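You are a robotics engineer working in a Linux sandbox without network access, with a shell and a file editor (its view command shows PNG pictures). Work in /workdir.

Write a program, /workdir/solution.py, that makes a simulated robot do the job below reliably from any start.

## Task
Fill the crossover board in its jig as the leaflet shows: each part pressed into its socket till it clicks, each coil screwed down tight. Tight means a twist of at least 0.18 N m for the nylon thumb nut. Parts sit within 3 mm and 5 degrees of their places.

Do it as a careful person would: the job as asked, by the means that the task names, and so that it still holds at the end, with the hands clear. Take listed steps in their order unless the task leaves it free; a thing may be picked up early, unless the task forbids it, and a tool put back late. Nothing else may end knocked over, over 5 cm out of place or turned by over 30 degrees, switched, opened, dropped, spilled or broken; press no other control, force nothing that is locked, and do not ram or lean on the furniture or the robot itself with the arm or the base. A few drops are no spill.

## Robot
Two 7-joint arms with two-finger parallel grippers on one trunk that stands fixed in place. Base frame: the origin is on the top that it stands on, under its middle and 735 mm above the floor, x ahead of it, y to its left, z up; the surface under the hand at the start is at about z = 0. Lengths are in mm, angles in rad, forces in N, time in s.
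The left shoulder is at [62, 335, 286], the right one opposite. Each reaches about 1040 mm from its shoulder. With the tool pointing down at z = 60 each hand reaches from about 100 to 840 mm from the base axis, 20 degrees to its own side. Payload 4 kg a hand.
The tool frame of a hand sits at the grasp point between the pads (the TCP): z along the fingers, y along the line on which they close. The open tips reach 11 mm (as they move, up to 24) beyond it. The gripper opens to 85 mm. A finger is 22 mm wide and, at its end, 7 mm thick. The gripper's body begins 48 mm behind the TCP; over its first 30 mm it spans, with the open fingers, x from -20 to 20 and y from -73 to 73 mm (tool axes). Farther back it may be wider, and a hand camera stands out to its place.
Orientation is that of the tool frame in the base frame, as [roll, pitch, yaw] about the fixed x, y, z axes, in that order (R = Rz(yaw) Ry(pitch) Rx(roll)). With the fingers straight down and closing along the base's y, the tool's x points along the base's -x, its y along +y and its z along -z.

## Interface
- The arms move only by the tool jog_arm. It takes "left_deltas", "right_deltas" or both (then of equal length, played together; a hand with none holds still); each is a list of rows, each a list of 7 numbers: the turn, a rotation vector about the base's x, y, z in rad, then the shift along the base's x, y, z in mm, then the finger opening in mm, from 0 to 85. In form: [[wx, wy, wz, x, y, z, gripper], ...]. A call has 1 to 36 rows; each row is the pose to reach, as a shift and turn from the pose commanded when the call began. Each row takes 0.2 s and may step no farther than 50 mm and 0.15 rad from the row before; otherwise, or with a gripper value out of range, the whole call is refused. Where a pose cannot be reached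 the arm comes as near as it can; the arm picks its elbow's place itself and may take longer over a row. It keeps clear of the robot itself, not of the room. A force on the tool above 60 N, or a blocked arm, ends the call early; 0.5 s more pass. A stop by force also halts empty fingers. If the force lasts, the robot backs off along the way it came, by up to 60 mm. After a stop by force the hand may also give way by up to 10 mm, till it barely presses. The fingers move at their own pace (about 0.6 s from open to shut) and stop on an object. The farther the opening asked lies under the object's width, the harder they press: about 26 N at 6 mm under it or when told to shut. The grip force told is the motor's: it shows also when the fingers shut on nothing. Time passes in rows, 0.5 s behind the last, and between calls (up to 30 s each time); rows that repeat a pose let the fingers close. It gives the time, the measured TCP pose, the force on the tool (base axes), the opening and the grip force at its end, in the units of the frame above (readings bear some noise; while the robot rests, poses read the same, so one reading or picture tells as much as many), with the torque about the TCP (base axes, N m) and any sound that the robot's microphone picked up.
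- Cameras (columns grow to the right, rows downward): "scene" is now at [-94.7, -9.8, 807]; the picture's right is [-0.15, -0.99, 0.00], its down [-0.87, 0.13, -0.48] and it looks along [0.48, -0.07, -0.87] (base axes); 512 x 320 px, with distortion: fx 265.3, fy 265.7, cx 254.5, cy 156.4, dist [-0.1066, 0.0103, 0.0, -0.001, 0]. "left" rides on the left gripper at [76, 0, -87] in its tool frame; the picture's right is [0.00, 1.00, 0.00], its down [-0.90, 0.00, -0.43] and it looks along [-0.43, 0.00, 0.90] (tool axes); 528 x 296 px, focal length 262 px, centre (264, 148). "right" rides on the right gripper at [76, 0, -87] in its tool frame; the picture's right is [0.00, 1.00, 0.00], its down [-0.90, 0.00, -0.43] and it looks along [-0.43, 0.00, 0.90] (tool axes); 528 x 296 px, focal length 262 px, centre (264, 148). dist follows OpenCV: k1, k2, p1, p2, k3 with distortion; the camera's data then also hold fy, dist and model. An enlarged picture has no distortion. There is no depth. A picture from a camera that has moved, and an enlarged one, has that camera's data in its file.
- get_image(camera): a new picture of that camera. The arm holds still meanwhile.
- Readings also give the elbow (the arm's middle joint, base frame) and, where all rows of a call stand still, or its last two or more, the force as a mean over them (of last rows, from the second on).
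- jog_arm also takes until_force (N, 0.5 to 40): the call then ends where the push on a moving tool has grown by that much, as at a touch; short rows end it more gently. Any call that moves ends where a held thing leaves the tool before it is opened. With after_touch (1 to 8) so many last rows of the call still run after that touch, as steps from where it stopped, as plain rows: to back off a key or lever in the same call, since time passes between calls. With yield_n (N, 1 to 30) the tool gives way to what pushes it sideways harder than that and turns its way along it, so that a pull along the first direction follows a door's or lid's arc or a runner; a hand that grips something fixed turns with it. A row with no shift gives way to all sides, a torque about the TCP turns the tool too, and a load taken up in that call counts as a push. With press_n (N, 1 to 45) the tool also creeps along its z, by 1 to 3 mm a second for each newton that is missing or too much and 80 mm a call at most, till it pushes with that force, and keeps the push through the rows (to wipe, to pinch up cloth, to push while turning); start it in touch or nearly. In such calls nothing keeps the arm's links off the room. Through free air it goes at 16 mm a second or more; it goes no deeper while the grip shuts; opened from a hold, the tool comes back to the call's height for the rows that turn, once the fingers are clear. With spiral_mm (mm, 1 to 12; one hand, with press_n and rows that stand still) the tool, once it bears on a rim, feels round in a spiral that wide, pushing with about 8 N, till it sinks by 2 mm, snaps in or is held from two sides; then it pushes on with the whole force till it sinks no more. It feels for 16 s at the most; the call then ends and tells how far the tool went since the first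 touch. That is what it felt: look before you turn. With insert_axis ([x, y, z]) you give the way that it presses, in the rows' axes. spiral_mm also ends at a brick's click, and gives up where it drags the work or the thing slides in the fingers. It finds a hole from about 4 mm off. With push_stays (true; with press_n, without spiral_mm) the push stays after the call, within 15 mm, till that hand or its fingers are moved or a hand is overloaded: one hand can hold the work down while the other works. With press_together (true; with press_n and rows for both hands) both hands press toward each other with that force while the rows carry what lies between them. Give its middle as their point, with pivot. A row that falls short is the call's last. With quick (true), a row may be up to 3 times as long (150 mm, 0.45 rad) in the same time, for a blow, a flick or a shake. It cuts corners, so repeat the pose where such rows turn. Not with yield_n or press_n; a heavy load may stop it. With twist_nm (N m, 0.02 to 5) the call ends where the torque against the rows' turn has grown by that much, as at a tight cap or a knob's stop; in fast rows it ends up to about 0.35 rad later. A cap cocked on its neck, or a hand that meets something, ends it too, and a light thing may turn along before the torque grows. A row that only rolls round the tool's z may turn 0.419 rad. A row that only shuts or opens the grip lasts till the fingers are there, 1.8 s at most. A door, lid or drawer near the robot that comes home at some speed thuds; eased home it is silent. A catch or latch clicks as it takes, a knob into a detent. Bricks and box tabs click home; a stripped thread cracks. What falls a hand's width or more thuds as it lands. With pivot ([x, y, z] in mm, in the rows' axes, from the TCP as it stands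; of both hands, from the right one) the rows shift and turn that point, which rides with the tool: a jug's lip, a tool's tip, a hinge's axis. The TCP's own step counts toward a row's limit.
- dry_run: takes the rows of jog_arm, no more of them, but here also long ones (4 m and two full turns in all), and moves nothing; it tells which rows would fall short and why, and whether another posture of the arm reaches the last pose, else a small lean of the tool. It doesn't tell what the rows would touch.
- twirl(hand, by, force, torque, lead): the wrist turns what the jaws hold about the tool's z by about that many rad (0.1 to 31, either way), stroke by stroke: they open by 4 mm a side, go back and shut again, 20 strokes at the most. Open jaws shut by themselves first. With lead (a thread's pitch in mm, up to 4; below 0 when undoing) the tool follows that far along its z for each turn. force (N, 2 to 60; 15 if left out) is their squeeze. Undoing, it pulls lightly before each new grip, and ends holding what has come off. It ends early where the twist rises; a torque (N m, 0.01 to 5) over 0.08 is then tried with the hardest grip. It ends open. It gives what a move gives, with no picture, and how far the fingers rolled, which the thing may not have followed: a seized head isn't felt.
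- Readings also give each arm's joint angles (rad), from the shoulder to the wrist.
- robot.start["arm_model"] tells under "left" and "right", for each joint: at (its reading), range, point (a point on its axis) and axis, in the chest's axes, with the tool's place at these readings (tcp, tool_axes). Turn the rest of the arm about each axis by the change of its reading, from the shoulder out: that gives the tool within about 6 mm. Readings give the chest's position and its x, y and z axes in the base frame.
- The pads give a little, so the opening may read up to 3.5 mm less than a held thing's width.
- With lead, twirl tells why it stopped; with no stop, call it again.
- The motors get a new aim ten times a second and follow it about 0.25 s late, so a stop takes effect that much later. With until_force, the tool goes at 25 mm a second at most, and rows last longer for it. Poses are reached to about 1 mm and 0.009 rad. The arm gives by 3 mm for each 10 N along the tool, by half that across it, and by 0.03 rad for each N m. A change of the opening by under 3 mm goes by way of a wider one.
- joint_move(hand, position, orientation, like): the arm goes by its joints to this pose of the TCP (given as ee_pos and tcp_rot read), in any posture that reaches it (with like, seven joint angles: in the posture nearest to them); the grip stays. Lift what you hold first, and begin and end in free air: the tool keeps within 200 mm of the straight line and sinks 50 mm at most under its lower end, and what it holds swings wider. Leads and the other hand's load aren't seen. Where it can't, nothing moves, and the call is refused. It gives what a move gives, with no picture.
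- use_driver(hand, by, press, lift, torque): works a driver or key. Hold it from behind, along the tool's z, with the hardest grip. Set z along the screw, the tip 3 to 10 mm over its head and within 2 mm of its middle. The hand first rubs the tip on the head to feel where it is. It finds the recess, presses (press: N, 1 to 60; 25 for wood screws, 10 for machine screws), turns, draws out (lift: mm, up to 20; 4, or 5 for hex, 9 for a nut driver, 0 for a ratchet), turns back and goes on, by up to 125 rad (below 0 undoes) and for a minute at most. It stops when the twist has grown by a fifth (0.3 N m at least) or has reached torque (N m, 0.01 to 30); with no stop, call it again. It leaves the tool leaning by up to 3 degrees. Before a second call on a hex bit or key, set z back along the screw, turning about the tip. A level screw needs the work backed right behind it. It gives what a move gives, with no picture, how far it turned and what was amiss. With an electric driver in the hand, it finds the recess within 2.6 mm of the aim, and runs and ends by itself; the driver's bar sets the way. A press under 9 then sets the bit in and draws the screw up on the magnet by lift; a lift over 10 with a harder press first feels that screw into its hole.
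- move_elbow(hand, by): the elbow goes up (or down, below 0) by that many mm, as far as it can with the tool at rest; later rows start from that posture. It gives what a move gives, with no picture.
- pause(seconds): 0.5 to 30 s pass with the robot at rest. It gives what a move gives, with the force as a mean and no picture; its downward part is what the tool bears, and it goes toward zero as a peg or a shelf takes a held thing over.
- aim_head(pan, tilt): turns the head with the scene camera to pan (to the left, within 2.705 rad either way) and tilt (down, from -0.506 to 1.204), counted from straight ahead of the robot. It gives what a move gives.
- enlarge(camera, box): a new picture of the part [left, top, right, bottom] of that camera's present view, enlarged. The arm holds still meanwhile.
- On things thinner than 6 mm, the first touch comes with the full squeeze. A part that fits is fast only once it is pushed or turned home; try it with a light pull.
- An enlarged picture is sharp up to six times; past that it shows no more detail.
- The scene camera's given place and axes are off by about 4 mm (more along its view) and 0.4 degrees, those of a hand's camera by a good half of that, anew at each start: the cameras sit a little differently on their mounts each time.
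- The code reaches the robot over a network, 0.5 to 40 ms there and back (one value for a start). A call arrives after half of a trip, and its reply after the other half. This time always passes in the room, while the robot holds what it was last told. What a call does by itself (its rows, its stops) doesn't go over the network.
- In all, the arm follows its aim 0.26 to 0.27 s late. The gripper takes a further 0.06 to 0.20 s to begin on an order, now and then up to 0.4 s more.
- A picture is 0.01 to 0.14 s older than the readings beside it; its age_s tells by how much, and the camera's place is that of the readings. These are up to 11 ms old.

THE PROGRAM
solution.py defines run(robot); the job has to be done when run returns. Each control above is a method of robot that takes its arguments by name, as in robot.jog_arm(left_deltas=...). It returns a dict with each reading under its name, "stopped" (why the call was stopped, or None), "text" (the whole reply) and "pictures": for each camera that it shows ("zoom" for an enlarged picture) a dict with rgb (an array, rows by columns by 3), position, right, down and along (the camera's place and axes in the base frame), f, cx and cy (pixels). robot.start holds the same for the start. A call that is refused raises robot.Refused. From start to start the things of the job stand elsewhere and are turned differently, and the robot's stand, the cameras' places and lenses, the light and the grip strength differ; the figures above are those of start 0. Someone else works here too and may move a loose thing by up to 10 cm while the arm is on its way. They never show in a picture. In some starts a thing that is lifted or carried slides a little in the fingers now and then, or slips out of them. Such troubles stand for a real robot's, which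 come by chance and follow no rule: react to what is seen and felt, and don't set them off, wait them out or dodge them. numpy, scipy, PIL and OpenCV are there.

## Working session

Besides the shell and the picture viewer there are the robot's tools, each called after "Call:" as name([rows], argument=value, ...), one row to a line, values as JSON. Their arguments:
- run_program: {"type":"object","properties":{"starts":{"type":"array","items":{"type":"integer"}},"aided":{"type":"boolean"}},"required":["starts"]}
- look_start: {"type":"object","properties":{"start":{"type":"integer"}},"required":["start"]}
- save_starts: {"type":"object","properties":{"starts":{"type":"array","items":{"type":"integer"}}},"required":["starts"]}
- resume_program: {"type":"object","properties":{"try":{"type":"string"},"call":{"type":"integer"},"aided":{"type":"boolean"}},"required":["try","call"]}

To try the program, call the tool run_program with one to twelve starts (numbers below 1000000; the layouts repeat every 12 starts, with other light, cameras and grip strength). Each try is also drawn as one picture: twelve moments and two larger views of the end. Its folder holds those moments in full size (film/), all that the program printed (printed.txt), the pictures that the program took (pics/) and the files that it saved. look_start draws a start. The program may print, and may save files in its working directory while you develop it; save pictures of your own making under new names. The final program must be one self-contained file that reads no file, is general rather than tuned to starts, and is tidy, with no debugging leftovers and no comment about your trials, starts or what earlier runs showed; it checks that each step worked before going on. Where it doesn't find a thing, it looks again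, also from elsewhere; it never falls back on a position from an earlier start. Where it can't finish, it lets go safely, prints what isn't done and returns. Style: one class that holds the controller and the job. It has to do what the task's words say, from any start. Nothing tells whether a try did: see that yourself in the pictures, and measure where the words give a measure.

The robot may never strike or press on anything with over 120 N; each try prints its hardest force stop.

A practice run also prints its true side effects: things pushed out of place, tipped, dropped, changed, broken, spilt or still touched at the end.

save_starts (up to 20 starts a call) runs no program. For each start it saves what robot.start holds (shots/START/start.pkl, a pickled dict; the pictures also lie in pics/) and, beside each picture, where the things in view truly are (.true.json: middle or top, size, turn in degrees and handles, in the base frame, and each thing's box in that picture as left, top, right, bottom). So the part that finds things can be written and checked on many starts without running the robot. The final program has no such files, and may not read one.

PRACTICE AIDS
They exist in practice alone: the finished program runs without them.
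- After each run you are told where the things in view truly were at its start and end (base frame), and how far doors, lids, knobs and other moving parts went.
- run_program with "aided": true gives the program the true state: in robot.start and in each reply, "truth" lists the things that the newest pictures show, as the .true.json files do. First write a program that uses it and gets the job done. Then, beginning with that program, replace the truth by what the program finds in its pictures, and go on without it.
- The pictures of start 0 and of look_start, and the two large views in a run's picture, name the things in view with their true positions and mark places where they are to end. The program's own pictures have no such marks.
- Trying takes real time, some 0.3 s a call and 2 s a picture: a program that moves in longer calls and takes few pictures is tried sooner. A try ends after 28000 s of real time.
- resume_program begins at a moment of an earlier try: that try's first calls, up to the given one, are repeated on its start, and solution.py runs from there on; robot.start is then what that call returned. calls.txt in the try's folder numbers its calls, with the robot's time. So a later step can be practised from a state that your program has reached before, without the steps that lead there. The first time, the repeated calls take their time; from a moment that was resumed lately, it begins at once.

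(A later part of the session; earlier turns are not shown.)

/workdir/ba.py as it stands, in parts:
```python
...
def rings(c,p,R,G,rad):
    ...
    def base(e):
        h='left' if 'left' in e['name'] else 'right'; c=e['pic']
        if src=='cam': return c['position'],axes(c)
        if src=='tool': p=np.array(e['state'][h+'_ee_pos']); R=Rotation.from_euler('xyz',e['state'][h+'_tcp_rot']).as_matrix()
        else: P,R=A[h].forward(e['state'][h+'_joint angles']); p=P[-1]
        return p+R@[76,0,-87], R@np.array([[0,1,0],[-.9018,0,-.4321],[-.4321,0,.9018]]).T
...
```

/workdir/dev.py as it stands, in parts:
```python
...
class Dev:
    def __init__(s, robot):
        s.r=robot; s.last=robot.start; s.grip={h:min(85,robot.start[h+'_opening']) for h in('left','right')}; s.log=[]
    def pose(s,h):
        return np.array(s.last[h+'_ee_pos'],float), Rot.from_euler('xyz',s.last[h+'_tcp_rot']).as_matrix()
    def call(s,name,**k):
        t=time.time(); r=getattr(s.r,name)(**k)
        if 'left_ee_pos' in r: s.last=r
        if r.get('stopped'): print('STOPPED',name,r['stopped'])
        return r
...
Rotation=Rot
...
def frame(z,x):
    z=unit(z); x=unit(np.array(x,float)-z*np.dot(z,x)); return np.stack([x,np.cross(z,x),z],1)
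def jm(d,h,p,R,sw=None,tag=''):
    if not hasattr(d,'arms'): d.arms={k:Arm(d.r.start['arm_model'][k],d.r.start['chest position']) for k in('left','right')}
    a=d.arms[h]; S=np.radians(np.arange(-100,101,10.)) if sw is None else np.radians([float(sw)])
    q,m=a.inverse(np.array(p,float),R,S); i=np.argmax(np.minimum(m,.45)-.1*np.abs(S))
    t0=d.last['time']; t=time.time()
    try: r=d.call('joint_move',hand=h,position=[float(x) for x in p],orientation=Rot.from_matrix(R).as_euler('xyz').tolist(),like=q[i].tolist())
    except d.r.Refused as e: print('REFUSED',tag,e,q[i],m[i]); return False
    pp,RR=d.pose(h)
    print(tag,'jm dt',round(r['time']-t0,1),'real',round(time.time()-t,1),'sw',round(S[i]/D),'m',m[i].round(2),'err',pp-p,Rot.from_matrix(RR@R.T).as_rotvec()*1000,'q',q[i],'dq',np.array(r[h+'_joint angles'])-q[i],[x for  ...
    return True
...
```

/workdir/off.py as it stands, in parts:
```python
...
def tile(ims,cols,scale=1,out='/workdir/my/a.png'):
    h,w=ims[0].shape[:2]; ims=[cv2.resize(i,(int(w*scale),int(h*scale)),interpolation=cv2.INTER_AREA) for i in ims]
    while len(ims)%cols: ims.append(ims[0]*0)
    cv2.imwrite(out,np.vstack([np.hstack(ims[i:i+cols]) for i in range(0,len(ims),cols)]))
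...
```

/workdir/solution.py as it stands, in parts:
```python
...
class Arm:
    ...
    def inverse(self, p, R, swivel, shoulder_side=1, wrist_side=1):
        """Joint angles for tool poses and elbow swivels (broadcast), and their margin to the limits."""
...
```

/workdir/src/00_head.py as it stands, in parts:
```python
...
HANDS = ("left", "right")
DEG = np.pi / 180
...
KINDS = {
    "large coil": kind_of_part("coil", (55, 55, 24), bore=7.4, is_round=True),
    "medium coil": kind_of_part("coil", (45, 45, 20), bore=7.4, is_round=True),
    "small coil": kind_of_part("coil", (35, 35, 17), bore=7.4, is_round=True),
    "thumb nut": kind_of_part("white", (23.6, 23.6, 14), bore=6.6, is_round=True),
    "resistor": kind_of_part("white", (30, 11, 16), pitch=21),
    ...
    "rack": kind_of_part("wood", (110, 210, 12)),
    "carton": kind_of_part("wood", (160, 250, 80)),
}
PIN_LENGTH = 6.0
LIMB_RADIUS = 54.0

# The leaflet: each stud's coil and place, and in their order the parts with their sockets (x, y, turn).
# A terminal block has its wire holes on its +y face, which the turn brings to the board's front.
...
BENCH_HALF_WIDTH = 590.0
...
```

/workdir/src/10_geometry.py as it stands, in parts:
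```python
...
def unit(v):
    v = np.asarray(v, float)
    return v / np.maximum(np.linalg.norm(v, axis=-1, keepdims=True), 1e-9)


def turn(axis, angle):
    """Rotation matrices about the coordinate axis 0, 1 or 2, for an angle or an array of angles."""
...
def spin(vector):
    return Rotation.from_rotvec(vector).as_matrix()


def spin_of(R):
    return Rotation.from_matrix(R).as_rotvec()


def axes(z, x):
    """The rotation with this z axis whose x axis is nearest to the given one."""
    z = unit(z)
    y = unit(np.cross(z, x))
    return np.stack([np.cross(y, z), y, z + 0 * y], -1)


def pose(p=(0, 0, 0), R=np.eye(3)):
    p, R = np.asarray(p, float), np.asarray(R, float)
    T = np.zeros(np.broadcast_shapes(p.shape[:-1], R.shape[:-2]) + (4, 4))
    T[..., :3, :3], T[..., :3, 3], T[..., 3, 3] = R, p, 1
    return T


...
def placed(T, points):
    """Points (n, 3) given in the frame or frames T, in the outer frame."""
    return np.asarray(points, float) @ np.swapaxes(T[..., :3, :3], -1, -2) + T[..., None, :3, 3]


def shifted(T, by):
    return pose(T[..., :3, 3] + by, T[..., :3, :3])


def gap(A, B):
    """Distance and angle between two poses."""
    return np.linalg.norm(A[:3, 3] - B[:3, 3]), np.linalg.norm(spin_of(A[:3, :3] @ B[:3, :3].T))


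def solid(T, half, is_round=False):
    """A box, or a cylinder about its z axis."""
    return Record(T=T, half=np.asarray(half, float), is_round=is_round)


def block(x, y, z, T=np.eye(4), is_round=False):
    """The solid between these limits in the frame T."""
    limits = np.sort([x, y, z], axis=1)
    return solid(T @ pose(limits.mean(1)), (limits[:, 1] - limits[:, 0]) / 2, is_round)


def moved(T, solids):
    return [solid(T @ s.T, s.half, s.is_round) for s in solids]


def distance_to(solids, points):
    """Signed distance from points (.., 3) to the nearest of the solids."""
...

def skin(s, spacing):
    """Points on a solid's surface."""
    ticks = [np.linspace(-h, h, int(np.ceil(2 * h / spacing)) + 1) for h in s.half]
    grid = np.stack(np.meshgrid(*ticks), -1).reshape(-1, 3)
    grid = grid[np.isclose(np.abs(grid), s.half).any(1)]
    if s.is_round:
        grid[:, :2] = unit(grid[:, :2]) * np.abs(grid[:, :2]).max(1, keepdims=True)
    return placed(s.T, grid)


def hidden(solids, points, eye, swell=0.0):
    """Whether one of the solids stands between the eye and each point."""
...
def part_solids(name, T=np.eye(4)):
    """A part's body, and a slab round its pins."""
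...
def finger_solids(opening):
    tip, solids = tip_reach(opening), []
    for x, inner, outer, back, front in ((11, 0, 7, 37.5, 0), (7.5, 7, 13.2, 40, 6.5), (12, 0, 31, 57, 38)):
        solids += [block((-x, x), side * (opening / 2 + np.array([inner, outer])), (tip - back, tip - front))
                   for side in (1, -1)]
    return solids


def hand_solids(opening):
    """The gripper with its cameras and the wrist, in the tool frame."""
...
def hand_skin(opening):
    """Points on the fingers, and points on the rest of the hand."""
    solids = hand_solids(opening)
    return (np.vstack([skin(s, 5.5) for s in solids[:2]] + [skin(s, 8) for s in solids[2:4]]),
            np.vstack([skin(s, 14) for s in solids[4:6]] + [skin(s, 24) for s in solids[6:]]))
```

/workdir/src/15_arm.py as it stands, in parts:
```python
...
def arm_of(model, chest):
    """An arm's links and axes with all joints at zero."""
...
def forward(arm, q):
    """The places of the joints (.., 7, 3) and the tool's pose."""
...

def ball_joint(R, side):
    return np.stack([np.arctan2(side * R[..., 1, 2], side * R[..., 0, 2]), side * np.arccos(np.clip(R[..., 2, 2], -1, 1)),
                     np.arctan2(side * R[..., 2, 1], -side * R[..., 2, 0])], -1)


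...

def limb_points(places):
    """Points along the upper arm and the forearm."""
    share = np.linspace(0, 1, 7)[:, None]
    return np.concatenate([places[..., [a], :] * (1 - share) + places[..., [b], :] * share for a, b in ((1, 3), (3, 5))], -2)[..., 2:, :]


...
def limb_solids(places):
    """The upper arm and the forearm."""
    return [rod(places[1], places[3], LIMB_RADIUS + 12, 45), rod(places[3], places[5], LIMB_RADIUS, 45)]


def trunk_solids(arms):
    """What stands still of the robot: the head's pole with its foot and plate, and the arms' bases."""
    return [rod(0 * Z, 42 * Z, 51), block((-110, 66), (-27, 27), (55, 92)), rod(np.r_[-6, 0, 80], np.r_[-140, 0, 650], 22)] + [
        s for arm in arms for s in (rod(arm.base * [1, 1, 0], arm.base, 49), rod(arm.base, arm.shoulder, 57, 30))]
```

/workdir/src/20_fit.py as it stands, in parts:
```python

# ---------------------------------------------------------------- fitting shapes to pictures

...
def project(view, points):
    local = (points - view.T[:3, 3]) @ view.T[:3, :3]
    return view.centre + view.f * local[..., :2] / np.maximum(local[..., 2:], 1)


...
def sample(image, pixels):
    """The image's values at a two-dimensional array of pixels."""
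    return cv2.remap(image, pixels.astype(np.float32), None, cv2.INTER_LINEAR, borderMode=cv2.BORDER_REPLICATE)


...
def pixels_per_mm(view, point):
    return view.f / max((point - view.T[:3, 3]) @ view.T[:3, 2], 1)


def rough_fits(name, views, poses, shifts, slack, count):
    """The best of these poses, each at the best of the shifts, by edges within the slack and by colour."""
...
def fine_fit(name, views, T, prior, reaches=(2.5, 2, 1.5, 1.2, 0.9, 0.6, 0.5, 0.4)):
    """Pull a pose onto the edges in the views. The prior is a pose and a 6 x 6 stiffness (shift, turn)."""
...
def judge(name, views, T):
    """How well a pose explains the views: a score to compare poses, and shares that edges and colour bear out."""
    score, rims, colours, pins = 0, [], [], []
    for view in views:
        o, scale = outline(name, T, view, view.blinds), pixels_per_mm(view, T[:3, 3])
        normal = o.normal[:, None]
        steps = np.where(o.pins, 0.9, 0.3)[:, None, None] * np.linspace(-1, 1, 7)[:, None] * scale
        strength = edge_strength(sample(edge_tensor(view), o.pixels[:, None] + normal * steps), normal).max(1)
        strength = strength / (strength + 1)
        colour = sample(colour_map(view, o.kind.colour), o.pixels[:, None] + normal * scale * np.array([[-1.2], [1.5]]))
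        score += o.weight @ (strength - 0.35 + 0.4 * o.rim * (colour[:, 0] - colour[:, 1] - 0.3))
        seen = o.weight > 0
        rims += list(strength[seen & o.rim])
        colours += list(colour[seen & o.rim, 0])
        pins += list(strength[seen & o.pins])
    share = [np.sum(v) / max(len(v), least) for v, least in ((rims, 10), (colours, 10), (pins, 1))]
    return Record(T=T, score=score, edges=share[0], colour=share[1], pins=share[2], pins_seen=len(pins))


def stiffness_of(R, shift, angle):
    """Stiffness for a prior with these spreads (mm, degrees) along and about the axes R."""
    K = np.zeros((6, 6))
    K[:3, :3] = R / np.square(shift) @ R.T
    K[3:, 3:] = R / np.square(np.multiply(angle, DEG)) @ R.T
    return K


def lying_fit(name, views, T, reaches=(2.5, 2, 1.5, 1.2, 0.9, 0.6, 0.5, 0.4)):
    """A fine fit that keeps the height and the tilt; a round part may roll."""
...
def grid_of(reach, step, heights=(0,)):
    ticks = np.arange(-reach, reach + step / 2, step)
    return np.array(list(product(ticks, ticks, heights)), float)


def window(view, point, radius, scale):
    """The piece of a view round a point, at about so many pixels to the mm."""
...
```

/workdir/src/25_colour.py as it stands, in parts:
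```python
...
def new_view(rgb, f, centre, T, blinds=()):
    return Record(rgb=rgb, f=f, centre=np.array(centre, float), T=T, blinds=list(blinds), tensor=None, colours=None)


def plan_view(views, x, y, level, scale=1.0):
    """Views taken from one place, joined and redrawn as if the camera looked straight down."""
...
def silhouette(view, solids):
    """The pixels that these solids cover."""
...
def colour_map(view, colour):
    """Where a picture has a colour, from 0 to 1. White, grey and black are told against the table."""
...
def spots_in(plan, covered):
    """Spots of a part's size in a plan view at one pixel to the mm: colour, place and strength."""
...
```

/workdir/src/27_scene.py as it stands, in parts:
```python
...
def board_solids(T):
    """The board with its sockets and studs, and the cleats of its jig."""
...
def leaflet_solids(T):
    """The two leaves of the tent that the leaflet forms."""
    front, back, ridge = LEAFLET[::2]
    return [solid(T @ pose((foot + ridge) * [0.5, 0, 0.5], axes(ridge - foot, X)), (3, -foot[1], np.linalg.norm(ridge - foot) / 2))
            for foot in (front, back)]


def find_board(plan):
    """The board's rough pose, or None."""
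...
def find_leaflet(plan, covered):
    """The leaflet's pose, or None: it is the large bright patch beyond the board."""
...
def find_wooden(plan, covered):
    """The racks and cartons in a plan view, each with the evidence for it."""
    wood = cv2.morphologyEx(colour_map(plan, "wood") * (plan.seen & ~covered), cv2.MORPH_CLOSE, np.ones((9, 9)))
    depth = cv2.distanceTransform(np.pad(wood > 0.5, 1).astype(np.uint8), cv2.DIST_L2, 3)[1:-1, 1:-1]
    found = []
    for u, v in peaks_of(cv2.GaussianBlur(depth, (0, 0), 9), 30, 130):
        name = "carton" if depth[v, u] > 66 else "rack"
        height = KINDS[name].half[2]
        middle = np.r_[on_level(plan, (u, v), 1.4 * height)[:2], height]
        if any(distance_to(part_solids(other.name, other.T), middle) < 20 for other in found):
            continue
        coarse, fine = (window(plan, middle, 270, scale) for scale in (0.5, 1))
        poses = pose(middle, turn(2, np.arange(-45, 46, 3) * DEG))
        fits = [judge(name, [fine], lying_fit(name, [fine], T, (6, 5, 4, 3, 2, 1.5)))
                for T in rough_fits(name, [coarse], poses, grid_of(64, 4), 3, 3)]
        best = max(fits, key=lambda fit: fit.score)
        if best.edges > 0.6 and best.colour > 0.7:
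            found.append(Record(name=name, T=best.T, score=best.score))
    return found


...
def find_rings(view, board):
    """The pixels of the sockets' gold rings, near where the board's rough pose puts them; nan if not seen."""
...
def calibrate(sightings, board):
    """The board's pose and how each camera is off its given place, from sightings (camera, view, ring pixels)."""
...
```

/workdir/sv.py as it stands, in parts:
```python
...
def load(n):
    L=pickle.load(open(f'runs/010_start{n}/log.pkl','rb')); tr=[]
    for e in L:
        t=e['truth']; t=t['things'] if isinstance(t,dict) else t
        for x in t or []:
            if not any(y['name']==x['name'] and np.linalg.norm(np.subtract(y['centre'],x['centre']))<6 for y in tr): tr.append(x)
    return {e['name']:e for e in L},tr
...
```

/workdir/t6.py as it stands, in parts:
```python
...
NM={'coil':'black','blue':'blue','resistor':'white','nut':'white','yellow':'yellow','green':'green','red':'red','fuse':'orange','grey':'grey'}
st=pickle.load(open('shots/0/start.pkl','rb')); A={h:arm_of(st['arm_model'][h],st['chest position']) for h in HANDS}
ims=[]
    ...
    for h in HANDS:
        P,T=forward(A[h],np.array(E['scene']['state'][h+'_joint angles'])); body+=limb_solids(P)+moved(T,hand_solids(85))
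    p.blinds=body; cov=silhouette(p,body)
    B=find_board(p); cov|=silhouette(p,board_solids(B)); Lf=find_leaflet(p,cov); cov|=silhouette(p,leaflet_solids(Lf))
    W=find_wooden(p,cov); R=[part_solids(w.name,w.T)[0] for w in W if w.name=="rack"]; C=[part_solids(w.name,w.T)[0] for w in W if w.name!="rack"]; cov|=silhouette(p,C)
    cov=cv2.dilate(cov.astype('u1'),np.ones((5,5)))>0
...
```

View /workdir/my/a.png

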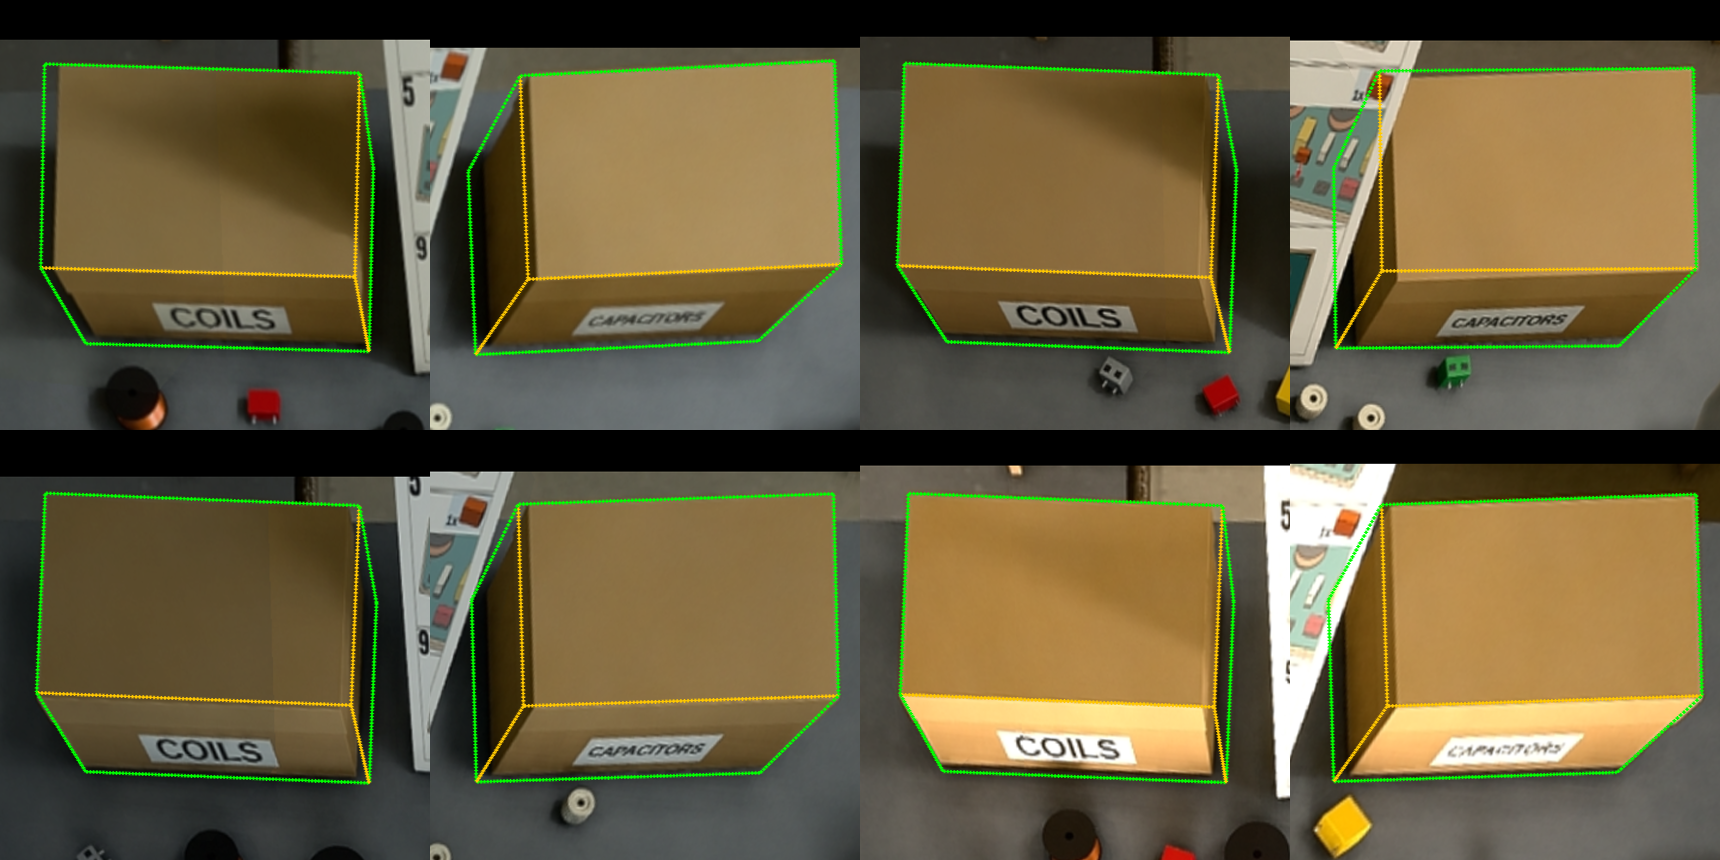

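```bash
cd /workdir; sed -i 's/(160, 250, 80)/(158, 239, 80)/' src/00_head.py; sed -i 's/best.edges > 0.6 and best.colour > 0.7/best.edges > 0.55 and best.colour > 0.45/' src/27_scene.py
python3 - <<'E'
s=open('/workdir/t6.py').read().replace("W=find_wooden","p.blinds+=leaflet_solids(Lf); W=find_wooden"); open('/workdir/t6.py','w').write(s)
s=open('/workdir/src/15_arm.py').read()
a=s.index('def ball_joint'); b=s.index('def limb_points')
s=s[:a]+'''def ball_joint(R):
    return np.stack([np.arctan2(R[..., 1, 2], R[..., 0, 2]), np.arccos(np.clip(R[..., 2, 2], -1, 1)),
                     np.arctan2(R[..., 2, 1], -R[..., 2, 0])], -1)


def backward(arm, T, swivel):
    """Joint angles for tool poses and swivels of the elbow (broadcast), and their room to the limits."""
    wrist = T[..., :3, 3] - arm.hand * T[..., :3, 2]
    aim, a, b = wrist - arm.shoulder + np.zeros(np.shape(swivel) + (3,)), arm.upper, arm.fore
    for _ in range(3):
        way = unit(aim)
        bend = np.arccos(np.clip(((aim * aim).sum(-1) - a * a - b * b) / (2 * a * b), -1, 1))
        up = unit(Z - way * way[..., 2:])
        out = up * np.cos(swivel)[..., None] + np.cross(way, up) * np.sin(swivel)[..., None]
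        lift = np.arctan2(b * np.sin(bend), a + b * np.cos(bend))[..., None]
        z, y = way * np.cos(lift) + out * np.sin(lift), np.cross(out, way)
        upper = np.stack([np.cross(y, z), y, z], -1)
        rest = np.swapaxes(upper @ turn(1, bend), -1, -2) @ T[..., :3, :3] @ arm.tool.T
        q = np.concatenate([ball_joint(upper), bend[..., None], ball_joint(rest)], -1) * arm.sign
        miss = wrist - forward(arm, q)[0][..., 5, :]
        aim = aim + miss
    backward_lean = np.abs(q[..., 2]) > 2
    q[backward_lean, :3] = q[backward_lean, :3] * [1, -1, 1] - np.pi * np.sign(q[backward_lean, :3]) * [1, 0, 1]
    room = np.minimum(q - arm.low, arm.high - q)
    room[..., 3] = np.minimum(3 * (arm.high[3] - q[..., 3]), q[..., 3] - 0.15)
    room[..., 5] = np.minimum(room[..., 5], np.abs(q[..., 5]))
    return q, np.where(np.linalg.norm(miss, axis=-1) < 4, room.min(-1), -1.0)


def posture(arm, T):
    """Joint angles for tool poses with the elbow up, and their strain: 0 at ease, infinite out of reach."""
    q, room = backward(arm, T[..., None, :, :], np.array([0, -20, 20]) * DEG)
    strain = 6 * np.maximum(0.65 - np.maximum(room, 0), 0) ** 2 + np.maximum(np.abs(q[..., 4]) - 1.6, 0)
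    return q[..., 0, :], np.where(room[..., 0] > 0.12, strain @ [0.5, 0.25, 0.25], np.inf)


'''+s[b:]
open('/workdir/src/15_arm.py','w').write(s)
s=open('/workdir/src/10_geometry.py').read()
s=s.replace('''def skin(s, spacing):''','''def clearance(solids, points, enough=20.0):
    """The distance from points (.., 3) to the solids and to the table, as far as it is less than enough."""
    result, flat = np.minimum(points[..., 2], enough), points.reshape(-1, 3)
    low, high = flat.min(0), flat.max(0)
    for s in solids:
        extent = np.abs(s.T[:3, :3]) @ s.half + enough
        if (s.T[:3, 3] - extent < high).all() and (s.T[:3, 3] + extent > low).all():
            result = np.minimum(result, distance_to([s], points))
    return result


def skin(s, spacing):''')
s=s.replace('''def solid(T,''','''def straight(A, B, step=40.0):
    """Poses along the straight way from one pose to another."""
    distance, angle = gap(A, B)
    shares = np.linspace(0, 1, int(max(distance / step, angle / 0.13)) + 2)[1:, None]
    return pose(A[:3, 3] + shares * (B - A)[:3, 3], spin(shares * spin_of(B[:3, :3] @ A[:3, :3].T)) @ A[:3, :3])


def solid(T,''')
s=s.rstrip()+'\n'
open('/workdir/src/10_geometry.py','w').write(s)
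s=open('/workdir/src/00_head.py').read()
s=s.replace('LIMB_RADIUS = 54.0\n','''LIMB_RADIUS = 54.0
HAND_CAMERA = np.array([[0, -0.9018, -0.4321, 76], [1, 0, 0, 0], [0, -0.4321, 0.9018, -87], [0, 0, 0, 1]])
''')
open('/workdir/src/00_head.py','w').write(s)
E
cat > src/28_parts.py <<'E'


# ---------------------------------------------------------------- measuring a loose part

def names_for(colour):
    """The parts that a spot of this colour may be."""
    alike = {"black": ("coil",), "white": ("white", "grey"), "grey": ("white", "grey")}.get(colour, (colour,))
    return [name for name, kind in KINDS.items() if kind.colour in alike]


def extent(name, way):
    """How far a part's body reaches from its middle along directions in its own frame."""
    kind, way = KINDS[name], np.abs(way)
    return np.hypot(way[..., 0], way[..., 1]) * kind.half[0] + way[..., 2] * kind.half[2] if kind.is_round else way @ kind.half


def resting_turns(name):
    """The ways in which a part can rest on a level surface."""
    kind, side, yaws = KINDS[name], turn(0, 90 * DEG), turn(2, np.arange(0, 360, 6) * DEG)
    if kind.bore:
        return [np.eye(3)[None], yaws[:30] @ side]
    if kind.is_round:
        return [np.vstack([yaws @ side @ turn(2, roll * DEG) for roll in (0, 60, 120)]), yaws[:30:3] @ side @ side]
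    lying = np.vstack([yaws @ side, yaws @ side.T]) if kind.keyed else yaws @ side
    return [lying, yaws[:60 if kind.keyed else 30] @ side @ side, yaws @ turn(1, 90 * DEG)]


def leaning_turns(name):
    """Turns that cover the ways in which a part can lean on something."""
    kind, side = KINDS[name], turn(0, 90 * DEG)
    leans = spin(np.vstack([tilt * DEG * turn(2, np.arange(0, 360, 360 / count) * DEG) @ X for tilt, count in ((14, 6), (30, 12), (46, 16))]))
    if kind.bore:
        return leans
    if kind.is_round:
        return np.array([turn(2, yaw * DEG) @ turn(0, tilt * DEG) for yaw in range(0, 360, 10) for tilt in (0, 25, 45, 60, 75, 105, 120, 135)])
    return (turn(2, np.arange(0, 360, 12) * DEG)[:, None] @ np.vstack([leans @ side, np.eye(3)[None]])).reshape(-1, 3, 3)


def colour_centre(views, name, place):
    """The point near a place that is most surrounded by a part's colour in all views."""
    kind, points = KINDS[name], grid_of(22, 2, np.arange(4, 46, 2)) + place * [1, 1, 0]
    merit = np.exp(-((points - place) ** 2).sum(-1) / (2 * 26 ** 2))
    for view in views:
        blurred = cv2.GaussianBlur(colour_map(view, kind.colour), (0, 0), 0.55 * kind.half.mean() * pixels_per_mm(view, place))
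        merit = merit * (sample(blurred, project(view, points)[:, None])[:, 0] + 0.05)
    return points[merit.argmax()]


def loosened(name, views, fit):
    """A fit that may leave the level, if that explains the views clearly better."""
    free = judge(name, views, fine_fit(name, views, fit.T, (fit.T, stiffness_of(np.eye(3), (5, 5, 5), (20, 20, 20)))))
    return free if free.score > fit.score + 0.12 * abs(fit.score) + 4 else fit


def measure(name, views, place, levels):
    """The pose of a part near a place that explains the views best, if it rests on one of these levels."""
    coarse = [window(view, place, KINDS[name].half.max() + 36, 2.2) for view in views]
    middle, fits = colour_centre(coarse, name, place), []
    for level, turns in product(levels, resting_turns(name)):
        poses = pose(np.r_[middle[:2], level + extent(name, turns[0, 2])], turns)
        fits += [judge(name, views, lying_fit(name, views, T))
                 for T in rough_fits(name, coarse, poses, grid_of(12, 1.5), 1.0, 3 if len(turns) > 1 and not fits else 1)]
    return loosened(name, views, max(fits, key=lambda fit: fit.score))


def measure_leaning(name, views, place):
    coarse = [window(view, place, KINDS[name].half.max() + 36, 1.6) for view in views]
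    poses = pose(colour_centre(coarse, name, place), leaning_turns(name))
    loose = stiffness_of(np.eye(3), (5, 5, 5), (20, 20, 20))
    fits = [judge(name, views, fine_fit(name, views, T, (T, loose), (3.5, 3, 2.5, 2, 1.5, 1.2, 0.9, 0.6, 0.5, 0.4)))
            for T in rough_fits(name, coarse, poses, grid_of(5, 2.5, (-7, -3.5, 0, 3.5)), 1.6, 8)]
    return max(fits, key=lambda fit: fit.score)
E
sed -i 's/return Record(T=T, score=score, edges/return Record(name=name, T=T, score=score, edges/' src/20_fit.py
cat > src/50_robot.py <<'E'


# ---------------------------------------------------------------- the controller and the job

class Job:
    """Drives the robot through the job. A step that fails raises RuntimeError and is tried anew."""

    def __init__(self, robot):
        self.robot, self.now = robot, robot.start
        self.arms = {hand: arm_of(robot.start["arm_model"][hand], robot.start["chest position"]) for hand in HANDS}
        self.grip = dict.fromkeys(HANDS, 85)
        self.load = dict.fromkeys(HANDS)
        self.mounts = {"left": HAND_CAMERA, "right": HAND_CAMERA, "scene": np.eye(4)}
        self.board = self.leaflet = None
        self.trunk = trunk_solids(self.arms.values())
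        self.fixtures, self.things, self.mounted = [], [], []

    # ------------------------------------------------------------ readings

    def call(self, control, **arguments):
        try:
            reply = getattr(self.robot, control)(**arguments)
        except self.robot.Refused as refusal:
            raise RuntimeError(f"{control} was refused: {refusal}") from None
        if "left_ee_pos" in reply:
            self.now = reply
        return reply

    def tool(self, hand):
        return pose(self.now[hand + "_ee_pos"], Rotation.from_euler("xyz", self.now[hand + "_tcp_rot"]).as_matrix())

    def joints(self, hand):
        return np.array(self.now[hand + "_joint angles"])

    def opening(self, hand):
        return min(85, max(0, round(self.now[hand + "_opening"])))

    def load_pose(self, hand):
        return self.tool(hand) @ self.load[hand].T

    # ------------------------------------------------------------ what is in the way

    def arm_solids(self, hand):
        solids = limb_solids(forward(self.arms[hand], self.joints(hand))[0]) + moved(self.tool(hand), hand_solids(self.opening(hand)))
        return solids + (part_solids(self.load[hand].name, self.load_pose(hand)) if self.load[hand] else [])

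    def standing_solids(self):
        """The trunk, the board as filled so far, what stands round it, and walls at the ends of the bench."""
        solids = self.trunk + [s for thing in self.fixtures + self.mounted for s in part_solids(thing.name, thing.T)]
        if self.board is not None:
            solids += board_solids(self.board)
            solids += [block((-600, 600), side * (BENCH_HALF_WIDTH + np.array([30, 600])), (-20, 200), self.board) for side in (1, -1)]
        return solids + (leaflet_solids(self.leaflet) if self.leaflet is not None else [])

    def obstacles(self, without=None):
        solids = self.standing_solids()
        for thing in self.things:
            if thing is not without:
                radius = 32 if thing.colour == "black" else 21
                solids += part_solids(thing.name, thing.T) if thing.name else [solid(pose(thing.place), (radius, radius, 12), True)]
        return solids

    def room(self, hand, poses, solids, opening=None, load=None):
        """The least room for the hand at these poses: of its fingers and load, and of all behind them less a margin."""
        fingers, body = hand_skin(self.grip[hand] if opening is None else opening)
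        if load:
            fingers = np.vstack([fingers] + [skin(s, 9) for s in part_solids(load.name, load.T)])
        return min(clearance(solids, placed(poses, fingers)).min(), clearance(solids, placed(poses, body), 26).min() - 6)

    def limb_room(self, hand, q, solids):
        places = forward(self.arms[hand], q)[0]
        others = [s for s in solids if np.linalg.norm(s.T[:2, 3] - self.arms[hand].base[:2]) > 1]
        return clearance(others, limb_points(places), 100).min() - LIMB_RADIUS

    # ------------------------------------------------------------ moving

    def rows(self, hand, path):
        T = self.tool(hand)
        return np.c_[spin_of(path[:, :3, :3] @ T[:3, :3].T), path[:, :3, 3] - T[:3, 3], [self.grip[hand]] * len(path)].tolist()

    def jog(self, hand, path, **options):
        """Run through up to 36 poses. Unless the options ask for a stop, one is a failure."""
        reply = self.call("jog_arm", **{hand + "_deltas": self.rows(hand, np.asarray(path))}, **options)
        if reply["stopped"] and not options:
            raise RuntimeError(f"the {hand} hand was stopped: {reply['stopped']}")
        return reply

    def slide(self, hand, T, step=40.0, **options):
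        return self.jog(hand, straight(self.tool(hand), T, step)[:36], **options)

    def settle(self, hand, T, within=0.45):
        """Go straight to a pose nearby and correct what is amiss."""
        for _ in range(4):
            self.jog(hand, [*straight(self.tool(hand), T, 20), T])
            distance, angle = gap(self.tool(hand), T)
            if distance < within and angle < within / 50:
                return
        if distance > 2 + within:
            raise RuntimeError(f"the {hand} hand doesn't reach its pose")

    def set_grip(self, hand, opening):
        self.grip[hand] = int(np.clip(round(opening), 0, 85))
        return self.jog(hand, [self.tool(hand)])

    def falls_short(self, hand, path):
        return f"{hand} hand would fall short" in self.call("dry_run", **{hand + "_deltas": self.rows(hand, path)})

    def raise_elbow(self, hand):
        arm = self.arms[hand]
        q, strain = posture(arm, self.tool(hand))
        sag = forward(arm, q)[0][3, 2] - forward(arm, self.joints(hand))[0][3, 2]
        if np.isfinite(strain) and sag > 14:
            self.call("move_elbow", hand=hand, by=float(sag))

    def route(self, hand, stations):
        """Joint angles and tool poses, a row apart, on the way by the joints through these poses."""
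        arm, start = self.arms[hand], self.tool(hand)
        goals, strain = posture(arm, np.array(stations))
        if not np.isfinite(strain).all():
            return None
        here, strain = posture(arm, start)
        here = here if np.isfinite(strain) and abs(here[6] - self.joints(hand)[6]) < 2 else self.joints(hand)
        q = np.vstack([np.linspace(a, b, 300) for a, b in zip([here, *goals], goals)])
        T = forward(arm, q)[1]
        effort = np.maximum(np.linalg.norm(np.diff(T[:, :3, 3], axis=0), axis=1) / 40,
                            np.linalg.norm(spin_of(T[1:, :3, :3] @ np.swapaxes(T[:-1, :3, :3], 1, 2)), axis=1) / 0.125).cumsum()
        picks = np.searchsorted(effort, np.linspace(0, effort[-1], int(effort[-1]) + 2)[1:-1])
        return np.vstack([q[picks], goals[-1:]]), np.concatenate([T[picks], stations[-1][None]])

    def travel(self, hand, goal, without=None):
        """Go to a pose through free air, over what is in the way."""
        start, solids = self.tool(hand), self.obstacles(without) + self.arm_solids(other(hand))
        at_ends = min(self.room(hand, T, solids, load=self.load[hand]) for T in (start, goal))
        ways, hub = [], self.outward(hand, -15, 380, 230)
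        for height, by_hub in ((0, 0), (90, 0), (130, 0), (180, 0), (130, 1), (250, 0), (200, 1), (330, 0)):
            up, over = ([shifted(T, (height - T[2, 3]) * Z)] if height > T[2, 3] + 5 else [] for T in (start, goal))
            route = self.route(hand, up + [hub] * by_hub + over + [goal])
            if route:
                ways.append((min(self.room(hand, route[1], solids, load=self.load[hand]), self.limb_room(hand, route[0], solids)), route))
                if ways[-1][0] >= min(14, at_ends - 0.5):
                    break
        room, route = max(ways, key=lambda way: way[0], default=(-np.inf, None))
        if room < min(4, at_ends - 2):
            raise RuntimeError(f"the {hand} hand finds no free way")
        self.follow(hand, *route)

    def follow(self, hand, q, path):
        while len(path):
            count = min(len(path), 36)
            while count and self.falls_short(hand, path[:count]):
                count //= 2
            if count:
                self.jog(hand, path[:count])
            else:
                count = min(len(path), 6)
                T = path[count - 1]
                self.call("joint_move", hand=hand, position=T[:3, 3].tolist(), like=q[count - 1].tolist(),
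                          orientation=Rotation.from_matrix(T[:3, :3]).as_euler("xyz").tolist())
            self.raise_elbow(hand)
            q, path = q[count:], path[count:]

    def outward(self, hand, bearing, reach, height):
        """The pose with the tool down at a bearing from the shoulder, counted toward the hand's own side."""
        R = turn(2, bearing * DEG * (1 if hand == "left" else -1))
        return pose(self.arms[hand].base * [1, 1, 0] + R @ [reach, 0, height], R @ axes(-Z, X))

    def park(self, hand):
        goal = self.outward(hand, 40, 370, 270)
        if gap(self.tool(hand), goal)[0] > 20:
            self.travel(hand, goal)

    # ------------------------------------------------------------ pictures

    def picture(self, camera, box):
        shot = self.call("enlarge", camera=camera, box=[int(round(edge)) for edge in box])["pictures"]["zoom"]
        if camera == "scene":
            given = pose(shot["position"], axes(shot["along"], shot["right"]))
            blinds = self.trunk + self.arm_solids("left") + self.arm_solids("right")
        else:
            given = self.tool(camera)
            blinds = moved(given, finger_solids(self.opening(camera))) + self.arm_solids(other(camera)) + self.trunk
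        return new_view(shot["rgb"], shot["f"], (shot["cx"], shot["cy"]), given @ self.mounts[camera], blinds)

    def close_up(self, camera, point, span):
        """An enlarged picture that shows about this many mm from left to right round a point."""
        shot = self.robot.start["pictures"][camera]
        T = self.tool(camera) @ self.mounts[camera] if camera in HANDS else self.head
        whole, size = new_view(None, shot["f"], (shot["cx"], shot["cy"]), T), np.array(shot["rgb"].shape[1::-1])
        half = size / 2 * np.clip(span * pixels_per_mm(whole, point) / size[0], 1 / 6, 1)
        middle = np.clip(project(whole, point), half, size - half)
        return self.picture(camera, [*(middle - half), *(middle + half)])

    def viewpoint(self, hand, point, distance, slant, views=(), without=None):
        """An easy, free pose from which the hand's camera sees a point at about this slant, and not as these views do."""
        mount, solids = self.mounts[hand], self.obstacles(without)
        R = np.repeat(LOOKING_DOWN, len(SIGHT_LINES), axis=0)
        sight = (R @ mount[:3, :3] @ np.tile(SIGHT_LINES, (len(LOOKING_DOWN), 1))[..., None])[..., 0]
        eyes = point - distance * sight
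        poses = pose(eyes - R @ mount[:3, 3], R)
        q, cost = posture(self.arms[hand], poses)
        cost += 3 * np.abs(np.arccos(-sight[:, 2]) - slant * DEG) + 0.5 * np.abs(q - self.joints(hand)).max(1) + 2 * (1 + R[:, 2, 2])
        for view in views:
            cost += 5 * np.maximum(40 * DEG - np.arccos(np.clip(sight @ unit(point - view.T[:3, 3]), -1, 1)), 0)
        halo = point + 11 * np.array([X, -X, Y, -Y])
        for k in np.argsort(cost)[:min(300, np.isfinite(cost).sum())]:
            if (hidden(solids, halo + 14 * Z, eyes[k]).sum() == 0 and self.room(hand, poses[k], solids) > 16
                    and self.limb_room(hand, q[k], solids) > 15):
                return Record(hand=hand, T=poses[k], cost=cost[k])
        return Record(hand=hand, T=None, cost=np.inf)

    def look(self, hand, point, distance, slant, span, views=(), without=None):
        viewpoint = self.viewpoint(hand, point, distance, slant, views, without)
        if viewpoint.T is None:
            raise RuntimeError(f"the {hand} camera has no view of {np.round(point)}")
        self.travel(hand, viewpoint.T)
        return self.close_up(hand, point, span)
E
cat >> src/15_arm.py <<'E'


def other(hand):
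    return HANDS[hand == "left"]


# The turns of the tool, and the lines of sight in its camera, among which a viewpoint is chosen.
LOOKING_DOWN = np.array([spin(tilt * DEG * turn(2, way * DEG) @ X) @ turn(2, yaw * DEG) @ axes(-Z, X)
                         for tilt, way in [(0, 0), *product((22, 44), range(0, 360, 45))] for yaw in range(0, 360, 30)])
SIGHT_LINES = unit(list(product((-0.38, 0, 0.38), (-0.3, -0.03), [1])))
E
python3 t6.py | cut -c1-200; python3 - <<'E'
exec(open('/workdir/off.py').read())
print(HAND_CAMERA[:3,:3]-axes([-.4321,0,.9018],Y))
st=pickle.load(open('/workdir/shots/0/start.pkl','rb')); A={h:arm_of(st['arm_model'][h],st['chest position']) for h in HANDS}
print([len(x) for x in hand_skin(30)], A['right'].sign, A['left'].sign)
for h in HANDS:
  for p in ([300,-170,45],[300,-300,45],[320,-334,45],[270,-250,45],[250,-330,45],[400,100,45]):
    T=pose(p,axes(-Z,X)); q,s=posture(A[h],T); print(h,p,q,s,gap(forward(A[h],q)[1],T)[0].round(2))
E
```

```text
12 3.4 2 2 31 [] [([287, -388], 145), ([279, 391], 123), ([-46, 295], 167), ([-42, -290], 101)]
13 3.3 2 2 30 [('blue', [582.0, 54.0], 'black', 20)] [([275, -383], 111), ([278, 387], 170), ([-43, 295], 176), ([-52, -339], 84)]
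14 3.8 2 2 26 [] [([279, -385], 105), ([278, 386], 138), ([-62, 287], 187), ([-55, -288], 101)]
15 4.2 2 2 28 [] [([276, -376], 113), ([273, 386], 141), ([-82, 261], 191), ([-46, -293], 45)]
16 4.2 2 2 27 [('blue', [310.0, 343.0], 'blue', 16), ('yellow', [285.0, -541.0], 'yellow', 19)] [([282, -393], 129), ([287, 389], 201), ([-30, 295], 148), ([-46, -299], 115)]
17 4.2 2 2 25 [('orange', [406.0, -551.0], 'orange', 18), ('white', [430.0, -497.0], 'white', 18)] [([272, -376], 132), ([279, 388], 168), ([-43, 294], 177), ([-45, -292], 122)]
18 3.9 2 2 31 [] [([281, -392], 149), ([282, 387], 168), ([-43, 296], 104), ([-46, -296], 80)]
19 3.7 2 2 28 [] [([278, -387], 133), ([280, 387], 173), ([2, 267], 202), ([-45, -300], 72)]
20 3.9 2 2 25 [] [([284, -387], 106), ([275, 388], 157), ([-44, 278], 207), ([-42, -295], 131)]
21 3.6 1 2 33 [('grey', [327.0, -35.0], 'black', 17)] [([282, -386], 91), ([279, 391], 157), ([-23, 267], 169)]
22 4.7 2 2 27 [] [([280, -389], 138), ([286, 391], 145), ([-43, 277], 131), ([-46, -300], 103)]
23 3.8 2 2 20 [] [([285, -387], 108), ([283, 392], 111), ([-46, 295], 115), ([-21, -274], 60)]
411796
[[ 0.  0.  0.]
 [-0.  0.  0.]
 [ 0.  0. -0.]]
[276, 470] [ 1.  1. -1.  1. -1.  1. -1.] [-1.  1.  1.  1.  1.  1.  1.]
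left [300, -170, 45] [ 1.12  0.86  0.    1.43  0.    0.85 -1.12] 0.0 0.23
left [300, -300, 45] [ 1.21  1.13  0.    0.81 -0.    1.21 -1.21] 2.4566806675705084e-05 0.23
left [320, -334, 45] [ 1.2   1.28 -0.    0.46  0.    1.4  -1.2 ] 0.6957597716408499 0.23
left [270, -250, 45] [ 1.22  0.98  0.    1.15  0.    1.02 -1.22] 0.0 0.23
left [250, -330, 45] [ 1.29  1.17  0.    0.71  0.    1.26 -1.29] 0.047035098062294285 0.22
left [400, 100, 45] [ 0.59  0.63 -0.    1.97  0.    0.54 -0.59] 0.038902318195389654 0.24
right [300, -170, 45] [ 0.58  0.49 -0.    2.36  0.    0.29 -0.58] 0.5188130345882648 0.23
right [300, -300, 45] [ 0.12  0.46 -0.    2.5   0.    0.18 -0.12] inf 0.23
right [320, -334, 45] [-0.02  0.47  0.    2.45 -0.    0.22  0.02] 1.0503392420359638 0.22
right [270, -250, 45] [ 0.36  0.44  0.    2.56 -0.    0.14 -0.36] inf 0.23
right [250, -330, 45] [-0.01  0.43 -0.    2.67  0.    0.05  0.01] inf 0.22
right [400, 100, 45] [ 0.9   0.84 -0.    1.46  0.    0.84 -0.9 ] 0.0 0.23
```

```bash
cd /workdir; python3 - <<'E'
def sub(f,a,b):
    s=open(f).read(); assert a in s,(f,a); open(f,'w').write(s.replace(a,b))
f='src/50_robot.py'
sub(f,'def viewpoint(self, hand, point, distance, slant, views=(), without=None):','def viewpoint(self, hand, point, distance, slant, views=(), without=None, twist=0):')
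sub(f,'''-1, 1)), 0)
        halo''','''-1, 1)), 0)
            cost += 4 * np.maximum(twist * DEG - np.arccos(np.clip(R[:, :, 1] @ view.T[:3, 0], -1, 1)), 0)
        halo''')
sub(f,'''span, views=(), without=None):
        viewpoint = self.viewpoint(hand, point, distance, slant, views, without)''','''span, views=(), without=None, twist=0):
        viewpoint = self.viewpoint(hand, point, distance, slant, views, without, twist)''')
sub(f,'self.board = self.leaflet = None','self.board = self.leaflet = self.head = None')
sub(f,'''            given = pose(shot["position"], axes(shot["along"], shot["right"]))
''','''            given = self.head = pose(shot["position"], axes(shot["along"], shot["right"]))
''')
E
cat > src/52_find.py <<'E'

    # ------------------------------------------------------------ finding things

    def scene_plan(self):
        """The bench as the head sees it, with the arms swung aside."""
        for hand in HANDS:
            self.travel(hand, self.outward(hand, 66, 400, 300))
        middle = -170 if self.board is None else self.board[1, 3]
        self.call("aim_head", pan=float(middle / 1700), tilt=1.1)
        tiles = [self.picture("scene", (x, y, x + 184, y + 115)) for y in (102, 35, 170) for x in (164, 0, 328)]
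        return plan_view(tiles, (-120, 780), (middle - 650, middle + 650), 10)

    def hand_plan(self, hand, point, distance=390):
        """The bench round a point as a hand's camera sees it."""
        self.park(other(hand))
        viewpoint = self.viewpoint(hand, point, distance, 0)
        if viewpoint.T is None:
            return None
        self.travel(hand, viewpoint.T)
        tiles = [self.picture(hand, (x, y, x + 300, y + 168)) for y in (0, 128) for x in (0, 228)]
        return plan_view(tiles, *((middle - 0.8 * distance, middle + 0.8 * distance) for middle in point[:2]), 10)

    def note_standing(self, plan):
        """Note the leaflet, the racks and the cartons."""
        covered = silhouette(plan, plan.blinds + board_solids(self.board))
        if self.leaflet is None:
            self.leaflet = find_leaflet(plan, covered)
        if self.leaflet is not None:
            plan.blinds += leaflet_solids(self.leaflet)
        for found in find_wooden(plan, covered | silhouette(plan, plan.blinds)):
            same = [old for old in self.fixtures if gap(old.T, found.T)[0] < 100]
            if self.on_bench(found.T[:3, 3]) and all(found.score > old.score for old in same):
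                self.fixtures = [old for old in self.fixtures if not any(old is s for s in same)] + [found]

    def on_bench(self, place):
        x, y, _ = placed(inverse(self.board), [place])[0]
        return abs(y) < BENCH_HALF_WIDTH - 15 and abs(x) < 375

    def note_spots(self, plan):
        """Note the spots that may be loose parts. Gives the pixels in which none could be seen."""
        solids = plan.blinds + board_solids(self.board) + (leaflet_solids(self.leaflet) if self.leaflet is not None else [])
        solids += [s for thing in self.fixtures + self.mounted if thing.name != "rack" for s in part_solids(thing.name, thing.T)]
        covered = cv2.dilate(silhouette(plan, solids).astype(np.uint8), np.ones((5, 5))) > 0
        for spot in spots_in(plan, covered):
            same = [thing for thing in self.things if np.linalg.norm((thing.place - spot.place)[:2]) < (26 if spot.colour == "black" else 17)
                    and set(names_for(thing.colour)) & set(names_for(spot.colour))]
            for thing in same:
                thing.strength = max(thing.strength, spot.strength)
            if not same and self.on_bench(spot.place):
                self.things.append(Record(name=None, T=None, failures=0, **vars(spot)))
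        return covered | ~plan.seen

    def find_the_board(self):
        """Find the board, and learn from its rings how the cameras sit."""
        plan = self.scene_plan()
        self.board = find_board(plan)
        if self.board is None:
            raise RuntimeError("the board isn't in sight")
        self.note_standing(plan)
        middle = placed(self.board, [(-20, 0, 0)])[0]
        views = {"scene": [self.close_up("scene", middle, 380)]}
        for hand in HANDS:
            self.park(other(hand))
            views[hand] = []
            for _ in range(3):
                views[hand].append(self.look(hand, middle, 240, 27, 290, views[hand], twist=75))
        sightings = [(camera, view, find_rings(view, self.board)) for camera in views for view in views[camera]]
        if any(sum(np.isfinite(rings[:, 0]).sum() > 7 for camera, _, rings in sightings if camera == hand) < 2 for hand in HANDS):
            raise RuntimeError("the sockets aren't in sight")
        self.board, corrections = calibrate(sightings, self.board)
        self.mounts = {camera: mount @ corrections[camera] for camera, mount in self.mounts.items()}
        self.leaflet, self.fixtures = None, []

    def survey(self, everywhere=False):
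        """Look over the bench with the head, and with the hands where the head doesn't see, or everywhere."""
        plan = self.scene_plan()
        self.note_standing(plan)
        unseen = self.note_spots(plan)
        for y, x in product((-400, -135, 135, 400), (130, -170)):
            point = placed(self.board, [(x, y, 10 - SOCKET_LEVEL)])[0]
            cell = point + grid_of(130, 10)
            cell = cell[(distance_to(self.standing_solids(), cell) > 30) & (cell[:, 0] < self.board[0, 3] + 150)]
            if everywhere or sample(np.float32(unseen), project(plan, cell)[None]).mean() > 0.2:
                self.scan(point)

    def scan(self, point, distance=390):
        hand = self.looking_hand(point, distance, 0)
        plan = self.hand_plan(hand, point, distance)
        if plan:
            self.note_standing(plan)
            self.note_spots(plan)

    def looking_hand(self, point, distance, slant, without=None):
        return min(HANDS, key=lambda hand: self.viewpoint(hand, point, distance, slant, without=without).cost
                   + (self.load[hand] is not None) * 100)

    def examine(self, thing):
        """Look at a spot from two sides. It becomes a measured part, or is forgotten."""
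        hand, views = self.looking_hand(thing.place, 200, 22, thing), []
        self.park(other(hand))
        for _ in range(2):
            views.append(self.look(hand, thing.place, 200, 22, 175 if thing.colour == "black" else 135, views, thing))
        return views
E
cat > x1.py <<'E'


import pickle, time, traceback, resource
def pack(v): return dict(png=cv2.imencode('.png',v.rgb)[1],f=v.f,centre=v.centre,T=v.T,blinds=[(s.T,s.half,s.is_round) for s in v.blinds])
class Dbg(Job):
    log=[]; truth=[]; t0=time.time(); counts={}
    def call(self,control,**a):
        t=time.time(); s0=self.now['time']; r=super().call(control,**a)
        c=self.counts.setdefault(control,[0,0,0]); c[0]+=1; c[1]+=time.time()-t; c[2]+=self.now['time']-s0
        if control=='joint_move' or r.get('stopped') or any('short' in k for k in r): print('  !',control,r.get('stopped'),[v[:150] for k,v in r.items() if 'short' in k])
        t=r.get('truth')
        if t: self.truth.append(t['things'] if isinstance(t,dict) else t)
        return r
    def examine(self,thing):
        v=super().examine(thing); self.log.append(dict(thing=vars(thing).copy(),views=[pack(x) for x in v],truth=self.truth[-1]))
    def note_spots(self,plan):
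        cv2.imwrite(f'plan{len(self.truth):03d}.jpg',plan.rgb[:,:,::-1]); return super().note_spots(plan)
def run(robot):
    np.set_printoptions(precision=2,suppress=True,linewidth=200)
    j=Dbg(robot)
    try:
        j.find_the_board(); print('board',j.board[:3,3],spin_of(j.board[:3,:3])/DEG,j.now['time'],time.time()-j.t0)
        j.survey(); print('survey',len(j.things),[(f.name,f.T[:2,3].round()) for f in j.fixtures],j.now['time'],time.time()-j.t0)
        todo=list(j.things); here=np.array([0,500,0])
        while todo:
            k=min(range(len(todo)),key=lambda k:np.linalg.norm(todo[k].place-here)); t=todo.pop(k); here=t.place
            try: j.examine(t)
            except RuntimeError as e: print(t.colour,t.place,round(t.strength,2),e)
    except Exception: traceback.print_exc()
    pickle.dump(dict(log=j.log,truth=j.truth,board=j.board,leaflet=j.leaflet,mounts=j.mounts,fixtures=[vars(f) for f in j.fixtures],things=[vars(t) for t in j.things]),open('log.pkl','wb'))
    print({k:np.round(v).astype(int).tolist() for k,v in j.counts.items()},'sim',j.now['time'],'real',round(time.time()-j.t0),'cpu',round(time.process_time()),'MB',resource.getrusage(0).ru_maxrss//1000)
E
cat src/*.py x1.py > solution.py; python3 -c "import solution"
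```

```text
(no output)
```

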